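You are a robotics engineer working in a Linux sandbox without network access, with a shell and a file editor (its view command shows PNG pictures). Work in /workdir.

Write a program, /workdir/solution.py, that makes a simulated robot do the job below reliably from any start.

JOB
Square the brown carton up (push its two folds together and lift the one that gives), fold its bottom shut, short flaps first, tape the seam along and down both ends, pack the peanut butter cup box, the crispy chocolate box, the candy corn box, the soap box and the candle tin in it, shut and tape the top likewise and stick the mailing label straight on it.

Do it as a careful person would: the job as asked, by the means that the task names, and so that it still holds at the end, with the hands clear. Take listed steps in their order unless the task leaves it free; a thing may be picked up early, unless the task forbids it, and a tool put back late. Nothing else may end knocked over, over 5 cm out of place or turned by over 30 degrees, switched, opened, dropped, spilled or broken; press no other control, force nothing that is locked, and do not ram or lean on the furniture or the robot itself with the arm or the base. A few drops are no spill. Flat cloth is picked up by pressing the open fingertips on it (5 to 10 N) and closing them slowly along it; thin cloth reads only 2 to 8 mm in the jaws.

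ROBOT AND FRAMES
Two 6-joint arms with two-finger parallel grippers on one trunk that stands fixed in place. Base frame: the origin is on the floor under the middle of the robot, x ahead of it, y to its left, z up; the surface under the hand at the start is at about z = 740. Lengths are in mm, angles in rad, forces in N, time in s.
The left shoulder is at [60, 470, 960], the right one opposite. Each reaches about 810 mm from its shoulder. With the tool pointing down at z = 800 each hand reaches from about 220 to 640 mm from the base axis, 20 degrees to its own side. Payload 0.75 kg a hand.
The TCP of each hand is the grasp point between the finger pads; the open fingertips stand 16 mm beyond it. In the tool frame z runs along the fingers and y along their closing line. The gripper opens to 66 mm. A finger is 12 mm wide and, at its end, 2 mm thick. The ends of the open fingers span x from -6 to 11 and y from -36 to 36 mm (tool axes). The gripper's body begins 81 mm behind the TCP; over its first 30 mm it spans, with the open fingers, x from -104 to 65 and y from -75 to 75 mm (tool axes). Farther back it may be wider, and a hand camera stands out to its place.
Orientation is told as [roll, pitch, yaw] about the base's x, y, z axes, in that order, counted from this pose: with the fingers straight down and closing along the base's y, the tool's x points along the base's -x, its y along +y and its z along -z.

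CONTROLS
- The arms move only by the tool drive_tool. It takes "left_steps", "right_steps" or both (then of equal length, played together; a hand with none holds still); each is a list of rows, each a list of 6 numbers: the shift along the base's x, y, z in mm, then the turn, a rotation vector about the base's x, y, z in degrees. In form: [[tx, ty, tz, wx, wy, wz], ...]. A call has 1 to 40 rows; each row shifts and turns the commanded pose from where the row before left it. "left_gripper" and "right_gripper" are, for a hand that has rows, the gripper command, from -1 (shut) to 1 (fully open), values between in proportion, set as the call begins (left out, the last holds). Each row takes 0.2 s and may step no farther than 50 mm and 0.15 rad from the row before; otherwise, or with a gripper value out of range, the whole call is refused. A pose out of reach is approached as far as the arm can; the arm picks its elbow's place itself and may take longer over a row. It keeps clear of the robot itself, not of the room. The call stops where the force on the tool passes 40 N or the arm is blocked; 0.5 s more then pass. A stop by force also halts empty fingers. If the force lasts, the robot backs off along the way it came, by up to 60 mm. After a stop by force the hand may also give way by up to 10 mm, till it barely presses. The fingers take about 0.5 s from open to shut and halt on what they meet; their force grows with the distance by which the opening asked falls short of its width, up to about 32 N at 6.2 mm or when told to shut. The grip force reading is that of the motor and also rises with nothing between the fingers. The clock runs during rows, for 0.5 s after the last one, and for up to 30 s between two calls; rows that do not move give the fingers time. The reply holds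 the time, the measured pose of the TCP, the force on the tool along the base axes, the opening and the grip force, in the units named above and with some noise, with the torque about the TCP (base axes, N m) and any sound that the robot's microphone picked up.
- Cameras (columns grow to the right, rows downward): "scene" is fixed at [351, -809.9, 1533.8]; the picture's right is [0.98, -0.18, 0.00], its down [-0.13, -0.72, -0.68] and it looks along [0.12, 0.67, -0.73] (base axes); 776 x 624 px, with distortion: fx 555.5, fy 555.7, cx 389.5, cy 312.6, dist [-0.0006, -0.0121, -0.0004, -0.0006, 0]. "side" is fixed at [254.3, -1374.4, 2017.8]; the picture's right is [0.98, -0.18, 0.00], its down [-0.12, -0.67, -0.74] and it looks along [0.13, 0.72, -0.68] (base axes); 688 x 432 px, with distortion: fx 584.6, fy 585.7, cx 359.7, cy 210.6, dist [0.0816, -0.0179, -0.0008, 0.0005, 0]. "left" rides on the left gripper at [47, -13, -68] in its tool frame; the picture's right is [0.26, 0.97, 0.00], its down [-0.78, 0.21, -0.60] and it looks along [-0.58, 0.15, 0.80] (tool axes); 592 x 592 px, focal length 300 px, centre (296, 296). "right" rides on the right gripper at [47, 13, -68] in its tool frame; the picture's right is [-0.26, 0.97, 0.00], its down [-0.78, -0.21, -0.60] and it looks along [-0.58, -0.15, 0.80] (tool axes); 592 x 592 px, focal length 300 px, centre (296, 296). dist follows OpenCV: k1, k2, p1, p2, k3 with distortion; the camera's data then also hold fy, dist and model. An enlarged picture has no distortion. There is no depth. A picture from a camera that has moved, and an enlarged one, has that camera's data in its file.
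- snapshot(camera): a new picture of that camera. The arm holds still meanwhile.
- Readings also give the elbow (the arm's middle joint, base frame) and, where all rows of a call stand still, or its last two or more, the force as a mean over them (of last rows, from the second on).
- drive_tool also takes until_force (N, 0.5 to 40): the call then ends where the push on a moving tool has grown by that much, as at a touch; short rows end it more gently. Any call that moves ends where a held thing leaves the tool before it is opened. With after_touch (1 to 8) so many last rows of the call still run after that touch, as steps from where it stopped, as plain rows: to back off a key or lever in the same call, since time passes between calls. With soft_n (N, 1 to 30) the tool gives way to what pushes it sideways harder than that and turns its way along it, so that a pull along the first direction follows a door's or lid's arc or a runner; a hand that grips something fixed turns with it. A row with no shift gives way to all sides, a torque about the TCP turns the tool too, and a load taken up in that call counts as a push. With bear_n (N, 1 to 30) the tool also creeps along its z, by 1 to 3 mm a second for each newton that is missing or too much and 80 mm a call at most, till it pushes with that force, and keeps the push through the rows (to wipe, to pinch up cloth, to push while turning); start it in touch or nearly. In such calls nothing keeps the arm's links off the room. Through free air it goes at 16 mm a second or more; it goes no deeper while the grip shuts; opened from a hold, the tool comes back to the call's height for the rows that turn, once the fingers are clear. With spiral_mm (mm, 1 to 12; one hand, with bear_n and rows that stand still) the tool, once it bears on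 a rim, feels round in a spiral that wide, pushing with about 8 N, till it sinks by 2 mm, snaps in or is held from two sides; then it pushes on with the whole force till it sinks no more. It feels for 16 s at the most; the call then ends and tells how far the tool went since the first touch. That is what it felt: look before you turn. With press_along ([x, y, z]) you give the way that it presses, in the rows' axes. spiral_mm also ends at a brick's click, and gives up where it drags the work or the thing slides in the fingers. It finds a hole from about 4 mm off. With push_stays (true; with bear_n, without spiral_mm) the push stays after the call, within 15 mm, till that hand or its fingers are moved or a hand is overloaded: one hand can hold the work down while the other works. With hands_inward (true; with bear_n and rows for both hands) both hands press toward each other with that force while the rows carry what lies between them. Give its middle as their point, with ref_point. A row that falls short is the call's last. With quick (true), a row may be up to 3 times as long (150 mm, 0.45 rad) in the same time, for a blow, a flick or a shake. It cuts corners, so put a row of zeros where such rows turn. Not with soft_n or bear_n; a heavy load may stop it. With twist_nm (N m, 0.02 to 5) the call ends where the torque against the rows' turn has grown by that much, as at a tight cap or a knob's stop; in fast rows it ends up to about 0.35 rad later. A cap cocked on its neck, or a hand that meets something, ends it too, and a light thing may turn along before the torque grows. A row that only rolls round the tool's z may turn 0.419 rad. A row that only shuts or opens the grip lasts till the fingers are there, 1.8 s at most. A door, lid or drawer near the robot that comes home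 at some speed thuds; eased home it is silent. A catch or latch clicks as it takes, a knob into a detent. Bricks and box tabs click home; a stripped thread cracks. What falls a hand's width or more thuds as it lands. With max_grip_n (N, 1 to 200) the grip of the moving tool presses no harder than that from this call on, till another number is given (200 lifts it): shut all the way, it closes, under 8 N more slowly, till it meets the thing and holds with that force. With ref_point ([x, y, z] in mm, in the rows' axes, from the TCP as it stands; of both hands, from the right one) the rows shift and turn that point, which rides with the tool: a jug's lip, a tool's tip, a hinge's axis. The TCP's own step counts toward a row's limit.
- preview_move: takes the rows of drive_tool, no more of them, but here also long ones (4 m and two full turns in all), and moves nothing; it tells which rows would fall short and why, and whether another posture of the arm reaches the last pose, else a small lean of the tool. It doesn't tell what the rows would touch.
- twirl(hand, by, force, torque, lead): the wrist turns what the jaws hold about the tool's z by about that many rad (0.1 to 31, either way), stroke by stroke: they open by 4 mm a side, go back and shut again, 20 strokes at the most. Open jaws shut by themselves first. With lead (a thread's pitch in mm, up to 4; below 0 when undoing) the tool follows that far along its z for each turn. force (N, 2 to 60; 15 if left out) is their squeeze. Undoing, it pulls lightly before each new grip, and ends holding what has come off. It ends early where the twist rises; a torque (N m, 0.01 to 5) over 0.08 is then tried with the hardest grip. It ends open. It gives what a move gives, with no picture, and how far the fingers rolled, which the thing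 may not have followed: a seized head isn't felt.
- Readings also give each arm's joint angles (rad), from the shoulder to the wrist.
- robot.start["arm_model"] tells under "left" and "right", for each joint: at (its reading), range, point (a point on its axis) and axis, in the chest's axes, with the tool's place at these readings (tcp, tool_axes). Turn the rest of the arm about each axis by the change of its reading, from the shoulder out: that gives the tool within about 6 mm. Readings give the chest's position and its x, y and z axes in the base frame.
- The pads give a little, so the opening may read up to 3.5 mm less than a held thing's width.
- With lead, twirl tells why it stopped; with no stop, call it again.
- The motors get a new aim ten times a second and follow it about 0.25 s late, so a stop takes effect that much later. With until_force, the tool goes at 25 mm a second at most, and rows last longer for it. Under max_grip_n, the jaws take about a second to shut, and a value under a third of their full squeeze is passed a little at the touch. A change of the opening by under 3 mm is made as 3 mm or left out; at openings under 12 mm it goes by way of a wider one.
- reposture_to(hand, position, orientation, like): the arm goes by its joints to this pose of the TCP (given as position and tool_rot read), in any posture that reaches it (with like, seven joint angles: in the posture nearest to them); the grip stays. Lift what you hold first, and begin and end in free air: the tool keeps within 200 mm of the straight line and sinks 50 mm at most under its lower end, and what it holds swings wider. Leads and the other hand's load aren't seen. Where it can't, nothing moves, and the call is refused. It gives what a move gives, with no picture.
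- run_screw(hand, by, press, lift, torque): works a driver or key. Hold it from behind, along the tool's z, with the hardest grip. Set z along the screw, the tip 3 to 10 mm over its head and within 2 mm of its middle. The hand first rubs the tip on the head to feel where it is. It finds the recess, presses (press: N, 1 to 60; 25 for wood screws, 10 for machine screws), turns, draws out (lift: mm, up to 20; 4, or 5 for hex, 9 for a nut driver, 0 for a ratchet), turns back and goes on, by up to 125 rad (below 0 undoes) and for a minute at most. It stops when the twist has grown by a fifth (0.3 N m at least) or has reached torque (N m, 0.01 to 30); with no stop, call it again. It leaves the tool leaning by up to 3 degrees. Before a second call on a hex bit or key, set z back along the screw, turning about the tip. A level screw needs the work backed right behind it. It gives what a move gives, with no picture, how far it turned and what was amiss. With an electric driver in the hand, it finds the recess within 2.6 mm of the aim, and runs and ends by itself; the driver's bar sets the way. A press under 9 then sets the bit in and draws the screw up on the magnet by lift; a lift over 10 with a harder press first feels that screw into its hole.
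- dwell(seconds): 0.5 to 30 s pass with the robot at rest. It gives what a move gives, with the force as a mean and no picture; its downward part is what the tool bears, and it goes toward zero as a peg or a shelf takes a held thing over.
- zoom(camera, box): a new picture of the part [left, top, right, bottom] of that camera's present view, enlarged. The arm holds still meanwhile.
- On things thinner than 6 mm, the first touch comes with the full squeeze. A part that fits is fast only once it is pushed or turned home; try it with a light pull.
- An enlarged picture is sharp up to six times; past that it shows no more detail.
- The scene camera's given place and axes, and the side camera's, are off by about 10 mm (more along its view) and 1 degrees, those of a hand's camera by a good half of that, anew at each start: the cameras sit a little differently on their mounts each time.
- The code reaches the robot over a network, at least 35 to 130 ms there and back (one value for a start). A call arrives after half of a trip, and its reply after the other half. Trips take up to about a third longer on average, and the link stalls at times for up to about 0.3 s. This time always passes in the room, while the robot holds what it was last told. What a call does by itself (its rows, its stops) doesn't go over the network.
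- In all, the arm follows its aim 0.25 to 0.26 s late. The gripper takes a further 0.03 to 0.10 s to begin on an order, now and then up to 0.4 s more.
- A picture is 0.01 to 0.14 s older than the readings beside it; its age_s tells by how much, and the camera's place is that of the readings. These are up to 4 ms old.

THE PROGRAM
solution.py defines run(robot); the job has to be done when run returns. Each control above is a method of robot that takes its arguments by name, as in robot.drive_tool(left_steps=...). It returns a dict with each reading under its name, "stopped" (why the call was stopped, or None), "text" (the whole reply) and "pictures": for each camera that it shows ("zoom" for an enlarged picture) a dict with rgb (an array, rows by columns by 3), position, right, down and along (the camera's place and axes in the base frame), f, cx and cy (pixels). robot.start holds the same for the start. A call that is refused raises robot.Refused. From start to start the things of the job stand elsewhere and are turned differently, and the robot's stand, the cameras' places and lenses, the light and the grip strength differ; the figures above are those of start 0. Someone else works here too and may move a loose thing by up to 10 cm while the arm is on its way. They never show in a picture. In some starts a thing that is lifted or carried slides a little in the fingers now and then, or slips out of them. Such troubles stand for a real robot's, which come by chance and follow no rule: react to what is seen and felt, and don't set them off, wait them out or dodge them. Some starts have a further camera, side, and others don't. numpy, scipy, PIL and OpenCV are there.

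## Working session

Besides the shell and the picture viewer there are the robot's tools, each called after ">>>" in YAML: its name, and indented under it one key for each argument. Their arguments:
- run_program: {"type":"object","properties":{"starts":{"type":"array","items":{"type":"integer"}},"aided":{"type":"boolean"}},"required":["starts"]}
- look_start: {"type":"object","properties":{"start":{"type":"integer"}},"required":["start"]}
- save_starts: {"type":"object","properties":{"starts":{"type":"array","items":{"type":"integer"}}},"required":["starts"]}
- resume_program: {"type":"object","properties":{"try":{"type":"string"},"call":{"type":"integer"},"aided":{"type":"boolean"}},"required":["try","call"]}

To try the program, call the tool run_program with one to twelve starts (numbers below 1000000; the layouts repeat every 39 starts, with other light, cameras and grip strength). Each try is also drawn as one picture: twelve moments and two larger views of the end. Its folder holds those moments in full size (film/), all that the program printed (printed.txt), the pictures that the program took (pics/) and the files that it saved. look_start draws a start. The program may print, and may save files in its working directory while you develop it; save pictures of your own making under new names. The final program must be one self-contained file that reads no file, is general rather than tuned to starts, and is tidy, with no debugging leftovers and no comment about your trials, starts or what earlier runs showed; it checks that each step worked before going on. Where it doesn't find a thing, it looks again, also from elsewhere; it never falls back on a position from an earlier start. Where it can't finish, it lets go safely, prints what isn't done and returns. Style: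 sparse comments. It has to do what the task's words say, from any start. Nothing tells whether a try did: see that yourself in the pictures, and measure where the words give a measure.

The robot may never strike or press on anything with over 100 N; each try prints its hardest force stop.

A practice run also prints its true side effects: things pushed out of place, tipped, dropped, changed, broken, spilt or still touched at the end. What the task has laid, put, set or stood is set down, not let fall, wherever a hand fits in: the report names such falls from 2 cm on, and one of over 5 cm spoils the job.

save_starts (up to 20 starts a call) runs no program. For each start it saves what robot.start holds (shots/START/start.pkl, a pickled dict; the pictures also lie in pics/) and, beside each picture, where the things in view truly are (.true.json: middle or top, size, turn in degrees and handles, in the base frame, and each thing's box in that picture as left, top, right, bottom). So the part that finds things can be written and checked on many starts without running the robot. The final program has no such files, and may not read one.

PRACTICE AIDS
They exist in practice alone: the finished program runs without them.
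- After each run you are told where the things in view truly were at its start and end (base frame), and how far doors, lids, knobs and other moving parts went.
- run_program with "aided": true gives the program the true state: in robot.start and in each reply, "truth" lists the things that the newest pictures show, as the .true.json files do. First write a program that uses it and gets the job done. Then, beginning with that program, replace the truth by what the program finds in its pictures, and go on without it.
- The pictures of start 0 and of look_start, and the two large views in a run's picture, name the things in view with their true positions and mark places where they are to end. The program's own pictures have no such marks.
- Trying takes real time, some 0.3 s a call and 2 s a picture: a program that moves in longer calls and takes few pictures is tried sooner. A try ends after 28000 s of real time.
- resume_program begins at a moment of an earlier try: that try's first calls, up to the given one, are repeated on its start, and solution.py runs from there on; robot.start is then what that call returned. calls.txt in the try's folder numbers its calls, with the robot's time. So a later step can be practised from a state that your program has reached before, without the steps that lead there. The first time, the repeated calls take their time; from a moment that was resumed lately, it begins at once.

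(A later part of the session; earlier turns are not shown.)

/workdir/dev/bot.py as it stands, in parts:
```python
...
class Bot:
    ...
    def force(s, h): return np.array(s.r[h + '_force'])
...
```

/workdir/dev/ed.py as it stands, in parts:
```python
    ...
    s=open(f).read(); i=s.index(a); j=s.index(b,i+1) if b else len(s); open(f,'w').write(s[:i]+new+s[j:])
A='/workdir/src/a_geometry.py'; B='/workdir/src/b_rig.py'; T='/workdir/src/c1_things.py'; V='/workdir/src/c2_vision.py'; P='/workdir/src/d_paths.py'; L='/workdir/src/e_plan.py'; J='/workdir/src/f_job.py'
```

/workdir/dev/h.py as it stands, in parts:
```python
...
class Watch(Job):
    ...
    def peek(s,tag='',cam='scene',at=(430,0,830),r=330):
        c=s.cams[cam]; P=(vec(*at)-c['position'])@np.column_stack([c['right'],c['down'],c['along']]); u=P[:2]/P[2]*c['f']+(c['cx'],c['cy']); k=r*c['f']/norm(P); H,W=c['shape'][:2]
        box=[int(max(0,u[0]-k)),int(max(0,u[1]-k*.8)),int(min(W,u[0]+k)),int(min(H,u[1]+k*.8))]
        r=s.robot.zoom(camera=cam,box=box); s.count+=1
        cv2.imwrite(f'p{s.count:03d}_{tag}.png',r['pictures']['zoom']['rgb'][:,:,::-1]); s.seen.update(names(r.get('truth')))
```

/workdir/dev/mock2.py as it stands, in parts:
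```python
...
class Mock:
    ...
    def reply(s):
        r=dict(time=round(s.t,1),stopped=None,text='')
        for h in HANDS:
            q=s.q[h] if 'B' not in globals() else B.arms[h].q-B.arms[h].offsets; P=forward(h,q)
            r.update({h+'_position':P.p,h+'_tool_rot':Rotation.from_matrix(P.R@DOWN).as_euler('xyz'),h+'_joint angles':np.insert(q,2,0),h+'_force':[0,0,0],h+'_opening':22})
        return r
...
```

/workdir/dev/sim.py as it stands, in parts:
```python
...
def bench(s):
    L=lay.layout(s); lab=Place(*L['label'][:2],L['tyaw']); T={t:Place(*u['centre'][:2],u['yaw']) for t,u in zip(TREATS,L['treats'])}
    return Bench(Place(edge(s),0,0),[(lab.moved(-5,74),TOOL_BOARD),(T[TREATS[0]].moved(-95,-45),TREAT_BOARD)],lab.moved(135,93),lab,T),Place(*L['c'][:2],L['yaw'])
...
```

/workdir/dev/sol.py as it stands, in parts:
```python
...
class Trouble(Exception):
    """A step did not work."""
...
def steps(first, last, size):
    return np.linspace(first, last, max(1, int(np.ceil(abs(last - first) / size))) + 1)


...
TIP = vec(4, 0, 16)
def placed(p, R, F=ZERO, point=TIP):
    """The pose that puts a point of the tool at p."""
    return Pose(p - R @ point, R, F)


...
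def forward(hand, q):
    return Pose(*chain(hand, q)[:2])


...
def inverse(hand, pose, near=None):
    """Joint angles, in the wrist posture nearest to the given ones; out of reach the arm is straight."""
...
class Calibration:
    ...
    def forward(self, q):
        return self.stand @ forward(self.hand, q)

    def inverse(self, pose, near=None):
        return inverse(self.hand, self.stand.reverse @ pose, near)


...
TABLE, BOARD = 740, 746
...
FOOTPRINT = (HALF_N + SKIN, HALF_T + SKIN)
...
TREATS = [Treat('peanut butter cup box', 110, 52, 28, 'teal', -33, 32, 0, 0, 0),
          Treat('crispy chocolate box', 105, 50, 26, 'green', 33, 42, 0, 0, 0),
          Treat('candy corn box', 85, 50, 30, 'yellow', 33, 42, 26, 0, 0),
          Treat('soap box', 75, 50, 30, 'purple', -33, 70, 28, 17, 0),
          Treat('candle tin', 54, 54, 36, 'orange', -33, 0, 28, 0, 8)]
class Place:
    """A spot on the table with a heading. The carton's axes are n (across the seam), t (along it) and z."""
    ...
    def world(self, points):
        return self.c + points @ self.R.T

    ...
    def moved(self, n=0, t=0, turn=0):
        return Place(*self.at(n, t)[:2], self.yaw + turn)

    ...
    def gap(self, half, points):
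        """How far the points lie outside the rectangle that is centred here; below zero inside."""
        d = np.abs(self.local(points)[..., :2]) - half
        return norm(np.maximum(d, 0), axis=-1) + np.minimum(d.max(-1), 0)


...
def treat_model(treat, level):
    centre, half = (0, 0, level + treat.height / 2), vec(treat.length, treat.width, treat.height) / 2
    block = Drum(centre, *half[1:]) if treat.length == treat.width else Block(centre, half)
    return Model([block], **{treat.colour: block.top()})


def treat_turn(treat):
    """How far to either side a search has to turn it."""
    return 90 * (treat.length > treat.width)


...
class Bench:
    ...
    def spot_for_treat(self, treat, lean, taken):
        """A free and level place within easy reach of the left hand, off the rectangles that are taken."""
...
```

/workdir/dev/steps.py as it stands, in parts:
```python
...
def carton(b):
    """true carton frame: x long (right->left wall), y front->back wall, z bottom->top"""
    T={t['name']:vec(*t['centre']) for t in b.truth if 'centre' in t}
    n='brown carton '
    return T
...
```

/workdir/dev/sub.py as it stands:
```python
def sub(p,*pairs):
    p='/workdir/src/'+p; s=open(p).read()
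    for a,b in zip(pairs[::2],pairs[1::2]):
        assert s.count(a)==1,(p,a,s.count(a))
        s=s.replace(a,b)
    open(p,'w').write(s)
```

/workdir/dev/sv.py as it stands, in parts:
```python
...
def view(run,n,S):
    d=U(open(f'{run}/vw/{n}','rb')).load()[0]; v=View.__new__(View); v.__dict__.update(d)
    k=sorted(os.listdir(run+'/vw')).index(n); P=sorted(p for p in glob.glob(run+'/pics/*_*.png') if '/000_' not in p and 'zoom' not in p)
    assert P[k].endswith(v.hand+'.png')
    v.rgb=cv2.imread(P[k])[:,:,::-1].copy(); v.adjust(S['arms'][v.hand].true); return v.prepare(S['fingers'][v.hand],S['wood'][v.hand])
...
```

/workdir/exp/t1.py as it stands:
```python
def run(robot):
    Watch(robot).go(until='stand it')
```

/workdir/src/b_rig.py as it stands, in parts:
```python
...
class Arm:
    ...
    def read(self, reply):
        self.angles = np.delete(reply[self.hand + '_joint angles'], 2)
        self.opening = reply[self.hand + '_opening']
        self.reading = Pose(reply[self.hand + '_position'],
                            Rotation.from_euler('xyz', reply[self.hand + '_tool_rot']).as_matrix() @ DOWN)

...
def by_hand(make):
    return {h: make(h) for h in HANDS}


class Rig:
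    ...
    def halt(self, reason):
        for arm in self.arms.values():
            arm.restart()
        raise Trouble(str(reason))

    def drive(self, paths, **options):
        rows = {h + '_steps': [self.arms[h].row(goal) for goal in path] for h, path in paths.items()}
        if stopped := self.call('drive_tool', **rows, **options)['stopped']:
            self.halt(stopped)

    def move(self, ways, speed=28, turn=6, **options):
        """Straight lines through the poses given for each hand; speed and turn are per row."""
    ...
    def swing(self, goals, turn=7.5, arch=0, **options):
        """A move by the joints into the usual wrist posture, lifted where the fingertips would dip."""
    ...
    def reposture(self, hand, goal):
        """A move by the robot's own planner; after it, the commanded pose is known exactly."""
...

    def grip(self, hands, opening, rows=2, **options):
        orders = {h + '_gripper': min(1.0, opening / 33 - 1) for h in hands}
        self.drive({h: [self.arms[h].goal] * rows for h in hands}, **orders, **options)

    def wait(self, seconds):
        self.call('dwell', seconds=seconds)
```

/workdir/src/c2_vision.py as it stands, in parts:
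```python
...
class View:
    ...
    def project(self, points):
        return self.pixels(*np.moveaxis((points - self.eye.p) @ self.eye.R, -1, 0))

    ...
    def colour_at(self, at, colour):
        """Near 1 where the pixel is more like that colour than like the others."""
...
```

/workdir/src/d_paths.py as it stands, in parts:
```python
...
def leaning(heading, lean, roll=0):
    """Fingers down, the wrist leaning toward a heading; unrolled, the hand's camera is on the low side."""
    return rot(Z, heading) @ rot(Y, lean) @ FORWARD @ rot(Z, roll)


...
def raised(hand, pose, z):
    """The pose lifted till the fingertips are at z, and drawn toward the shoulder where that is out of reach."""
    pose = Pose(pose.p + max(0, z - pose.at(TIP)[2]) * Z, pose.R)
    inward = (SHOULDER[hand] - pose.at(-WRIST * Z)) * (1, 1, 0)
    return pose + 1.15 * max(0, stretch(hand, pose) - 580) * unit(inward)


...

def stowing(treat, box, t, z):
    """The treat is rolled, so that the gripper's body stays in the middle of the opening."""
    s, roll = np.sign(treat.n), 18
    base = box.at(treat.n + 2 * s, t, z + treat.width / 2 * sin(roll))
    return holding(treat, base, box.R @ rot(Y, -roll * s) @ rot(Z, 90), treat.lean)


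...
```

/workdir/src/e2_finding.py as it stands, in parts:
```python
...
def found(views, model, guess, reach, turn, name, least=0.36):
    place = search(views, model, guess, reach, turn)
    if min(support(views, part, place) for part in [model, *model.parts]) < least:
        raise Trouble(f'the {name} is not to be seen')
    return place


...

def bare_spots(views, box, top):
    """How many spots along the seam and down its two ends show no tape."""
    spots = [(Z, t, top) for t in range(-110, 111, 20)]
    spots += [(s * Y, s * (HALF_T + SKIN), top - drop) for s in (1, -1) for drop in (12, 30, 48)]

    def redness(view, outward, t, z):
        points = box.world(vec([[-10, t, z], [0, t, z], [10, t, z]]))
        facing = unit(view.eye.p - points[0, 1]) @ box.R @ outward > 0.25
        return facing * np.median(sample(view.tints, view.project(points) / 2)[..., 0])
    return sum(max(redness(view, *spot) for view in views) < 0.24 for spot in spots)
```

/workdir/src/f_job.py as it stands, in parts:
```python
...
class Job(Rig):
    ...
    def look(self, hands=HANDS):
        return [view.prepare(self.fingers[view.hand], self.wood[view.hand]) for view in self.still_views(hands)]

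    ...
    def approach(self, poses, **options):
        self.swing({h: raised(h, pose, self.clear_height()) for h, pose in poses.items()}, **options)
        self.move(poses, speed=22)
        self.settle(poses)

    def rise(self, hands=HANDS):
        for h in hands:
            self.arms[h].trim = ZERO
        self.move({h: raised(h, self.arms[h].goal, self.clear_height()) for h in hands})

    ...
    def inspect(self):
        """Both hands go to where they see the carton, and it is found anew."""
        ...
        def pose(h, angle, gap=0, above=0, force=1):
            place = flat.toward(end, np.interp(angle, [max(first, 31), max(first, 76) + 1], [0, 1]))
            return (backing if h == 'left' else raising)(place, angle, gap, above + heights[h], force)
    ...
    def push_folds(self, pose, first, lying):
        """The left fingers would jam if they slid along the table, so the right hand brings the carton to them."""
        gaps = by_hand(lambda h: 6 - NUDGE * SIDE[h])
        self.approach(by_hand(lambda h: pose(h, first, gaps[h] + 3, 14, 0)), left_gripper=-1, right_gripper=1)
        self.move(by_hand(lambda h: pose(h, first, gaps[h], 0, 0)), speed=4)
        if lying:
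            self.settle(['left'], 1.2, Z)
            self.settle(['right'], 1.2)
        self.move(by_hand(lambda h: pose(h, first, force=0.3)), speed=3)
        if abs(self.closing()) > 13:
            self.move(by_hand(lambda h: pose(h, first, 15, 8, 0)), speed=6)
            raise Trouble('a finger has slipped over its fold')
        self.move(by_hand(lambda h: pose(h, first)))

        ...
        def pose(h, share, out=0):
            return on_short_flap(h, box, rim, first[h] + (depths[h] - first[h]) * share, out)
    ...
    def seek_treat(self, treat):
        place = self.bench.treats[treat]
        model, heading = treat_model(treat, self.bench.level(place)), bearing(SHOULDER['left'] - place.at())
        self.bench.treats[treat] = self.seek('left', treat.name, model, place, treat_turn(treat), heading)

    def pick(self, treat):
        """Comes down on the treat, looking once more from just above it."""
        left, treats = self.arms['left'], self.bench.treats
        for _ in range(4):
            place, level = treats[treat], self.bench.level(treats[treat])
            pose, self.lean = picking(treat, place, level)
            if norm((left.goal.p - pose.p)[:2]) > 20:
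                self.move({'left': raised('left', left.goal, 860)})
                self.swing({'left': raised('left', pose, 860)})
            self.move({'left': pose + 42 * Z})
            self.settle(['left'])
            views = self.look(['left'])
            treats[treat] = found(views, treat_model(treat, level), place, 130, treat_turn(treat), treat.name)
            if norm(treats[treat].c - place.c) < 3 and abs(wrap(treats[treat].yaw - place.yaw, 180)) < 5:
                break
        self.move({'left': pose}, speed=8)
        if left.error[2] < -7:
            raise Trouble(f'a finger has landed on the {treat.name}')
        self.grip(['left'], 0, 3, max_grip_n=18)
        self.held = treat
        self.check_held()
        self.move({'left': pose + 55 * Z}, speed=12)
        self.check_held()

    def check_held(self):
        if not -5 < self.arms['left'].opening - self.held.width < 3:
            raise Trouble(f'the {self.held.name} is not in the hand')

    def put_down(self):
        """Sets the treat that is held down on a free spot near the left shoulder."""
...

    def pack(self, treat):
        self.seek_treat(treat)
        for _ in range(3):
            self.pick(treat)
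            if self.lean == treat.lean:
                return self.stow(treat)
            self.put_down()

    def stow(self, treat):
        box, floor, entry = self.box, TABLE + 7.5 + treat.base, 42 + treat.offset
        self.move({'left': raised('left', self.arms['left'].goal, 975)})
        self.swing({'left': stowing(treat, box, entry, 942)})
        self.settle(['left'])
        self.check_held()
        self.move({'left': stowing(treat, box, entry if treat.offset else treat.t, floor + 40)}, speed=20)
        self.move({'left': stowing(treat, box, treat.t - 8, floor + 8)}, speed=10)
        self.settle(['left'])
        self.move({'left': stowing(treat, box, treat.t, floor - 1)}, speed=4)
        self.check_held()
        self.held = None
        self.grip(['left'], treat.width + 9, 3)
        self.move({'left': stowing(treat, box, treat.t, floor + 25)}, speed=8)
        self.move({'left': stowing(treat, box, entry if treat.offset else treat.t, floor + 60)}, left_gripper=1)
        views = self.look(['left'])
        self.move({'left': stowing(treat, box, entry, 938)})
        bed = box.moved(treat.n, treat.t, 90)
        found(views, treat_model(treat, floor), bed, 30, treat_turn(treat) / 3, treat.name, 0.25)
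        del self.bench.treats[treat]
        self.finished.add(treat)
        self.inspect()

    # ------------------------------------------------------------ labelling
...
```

```bash
cd /workdir && sed -n 13,22p src/c2_vision.py && cat > dev/_e.py <<'E'
from sub import sub
sub('b_rig.py',
"""        self.opening = reply[self.hand + '_opening']
""","""        self.opening, self.force = reply[self.hand + '_opening'], reply[self.hand + '_force']
""",
"""    def grip(self, hands, opening""","""    def ease(self, hand, most):
        \"\"\"Raises the hand by the millimetre while it bears harder than that on what is under it.\"\"\"
        arm = self.arms[hand]
        for _ in range(4):
            if arm.force[2] > most:
                arm.trim = arm.trim + Z
                self.drive({hand: [arm.goal]})

    def grip(self, hands, opening""")
sub('d_paths.py',
"""def stowing(treat""","""def drawing(box, place, z, force=0):
    \"\"\"The fingertips on top of a treat, the wrist leaning away from the carton's left end.\"\"\"
    return placed(place.at(z=z), leaning(box.yaw + 90, 38), -force * Z)


def stowing(treat""")
sub('e2_finding.py',
"""def bare_spots(""","""def area_inside(view, box, colour):
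    \"\"\"How many square millimetres of that colour show in the open carton.\"\"\"
    grid = np.array([list(itertools.product(steps(-80, 80, 5), steps(-115, 115, 5), [TABLE + 50]))])
    return 25 * view.colour_at(view.project(box.world(grid)), colour).sum()


def bare_spots(""")
sub('f_job.py',
"""        self.move(by_hand(lambda h: pose(h, first, force=0.3)), speed=3)
""","""        self.move(by_hand(lambda h: pose(h, first, force=0.3)), speed=3)
        self.ease('left', 9)
""",
"""    def pick(self, treat):
""","""    def draw_clear(self, treat):
        \"\"\"Draws a treat away that has come to lie too near the standing carton for the hand to come down on it.\"\"\"
        box, place = self.box, self.bench.treats[treat]
        if self.carton.shape != 'upright' or box.gap(FOOTPRINT, place.at()) > 116:
            return
        spot = self.bench.spot_for_treat(treat, treat.lean, [(box, np.add(FOOTPRINT, 65))] + self.bench.boards)
        top = self.bench.level(place) + treat.height
        self.rise(['left'])
        self.approach({'left': drawing(box, place, top + 18)}, left_gripper=0)
        self.move({'left': [drawing(box, place, top, 4), drawing(box, spot, top, 4)]}, speed=7)
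        self.move({'left': drawing(box, spot, top + 25)}, speed=10)
        self.bench.treats[treat] = Place(*spot.c[:2], place.yaw)
        self.rise(['left'])
        self.seek_treat(treat)

    def pick(self, treat):
""",
"""        for _ in range(4):
            place, level = treats""","""        for _ in range(4):
            self.draw_clear(treat)
            place, level = treats""",
"""    def pack(self, treat):
        self.seek_treat(treat)
        for _ in range(3):
            self.pick(treat)
            if self.lean == treat.lean:
                return self.stow(treat)
            self.put_down()
""","""    def fetch(self, treat):
        \"\"\"A treat that lies far off is first brought nearer, so that it can be gripped from above.\"\"\"
        self.seek_treat(treat)
        for _ in range(3):
            self.pick(treat)
            if self.lean == treat.lean:
                return
            self.put_down()
        raise Trouble(f'the {treat.name} cannot be gripped from above')

    def lies_inside(self, treat):
        \"\"\"Looks into the carton for a treat that has left the hand over it.\"\"\"
        if self.box.gap(FOOTPRINT, self.bench.treats[treat].at()) > 40:
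            return False
        self.swing({'left': stowing(treat, self.box, 42, 942)})
        return area_inside(*self.look(['left']), self.box, treat.colour) > 800

    def pack(self, treat):
        if not self.lies_inside(treat):
            self.fetch(treat)
            self.stow(treat)
        del self.bench.treats[treat]
        self.finished.add(treat)
        self.inspect()
""",
"""        self.check_held()
        self.held = None
        self.grip(['left'], treat.width + 9, 3)
""","""        self.check_held()
        self.held, self.bench.treats[treat] = None, bed
        self.grip(['left'], treat.width + 9, 3)
""",
"""        box, floor, entry = self.box, TABLE + 7.5 + treat.base, 42 + treat.offset
""","""        box, floor, entry = self.box, TABLE + 7.5 + treat.base, 42 + treat.offset
        bed = box.moved(treat.n, treat.t, 90)
""",
"""        bed = box.moved(treat.n, treat.t, 90)
        found(views, treat_model(treat, floor), bed, 30, treat_turn(treat) / 3, treat.name, 0.25)
        del self.bench.treats[treat]
        self.finished.add(treat)
        self.inspect()
""","""        found(views, treat_model(treat, floor), bed, 30, treat_turn(treat) / 3, treat.name, 0.25)
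""")
E
./py dev/_e.py && python3 build.py exp/t1.py && cat > exp/s1.py <<'E'
PLAN={}
class W(Watch):
    """lets treats go in mid-carry, to practise the recovery"""
    drops=None
    def lies_inside(s,t):
        r=Watch.lies_inside(s,t)
        if s.attempt: log('  inside',r)
        return r
    def draw_clear(s,t):
        p=s.bench.treats[t]; n=s.count; Watch.draw_clear(s,t)
        if s.count>n: log(f'  DRAWN gap {s.box.gap(FOOTPRINT,p.at()):.0f} -> {s.box.gap(FOOTPRINT,s.bench.treats[t].at()):.0f}',p,s.bench.treats[t]); s.peek('drawn',at=p.at(z=780),r=260)
    def stow(s,t):
        at=s.drops.pop(TREATS.index(t),None)
        if at is None:
            Watch.stow(s,t)
            s.move({'left':stowing(t,s.box,42,942)}); v=s.look(['left'])[0]
            log('  areas',[int(area_inside(v,s.box,u.colour)) for u in TREATS]); return
        a=s.arms['left']; s.move({'left':raised('left',a.goal,975)})
        goal=stowing(t,s.box,42+t.offset,942); q0=a.q.copy(); dq=a.true.inverse(goal)-q0
        P=[a.true.forward(q0+k*dq) for k in steps(0,1,0.02)]; P=[p+max(0,goal.at(TIP)[2]-p.at(TIP)[2])*Z for p in P]
        i=next((i for i,p in enumerate(P) if s.box.gap(FOOTPRINT,p.at(TIP))<at),len(P)-1)
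        s.move({'left':P[1:i+1:3]},42,7.5); s.move({'left':P[i:i+5:2]},42,7.5,left_gripper=1); s.wait(1)
        s.peek('dropped',at=a.tip*(1,1,0)+800*Z,r=260); s.reposture('left',a.goal); s.halt('let go on purpose')
def run(robot):
    w=W(robot); k=int(abs(robot.start['left_position'][0]*10))%3
    w.drops=[{0:60,1:-200,3:45,4:70},{1:40,2:-200,3:80,4:-200},{0:-30,2:55,4:45}][k]; log('  drops',w.drops)
    w.go(until="fold the top's long")
E
python3 build.py exp/s1.py
```

```text
def tints(rgb):
    r, g, b = np.moveaxis(np.log(np.float32(rgb) + 10), -1, 0)
    return np.stack([r - g, b - g, (r + g + b) / 3], -1)


def sample(image, at):
    """The image's values at these pixels; zero outside it."""
    return cv2.remap(image, np.float32(at.real), np.float32(at.imag), cv2.INTER_LINEAR)
```

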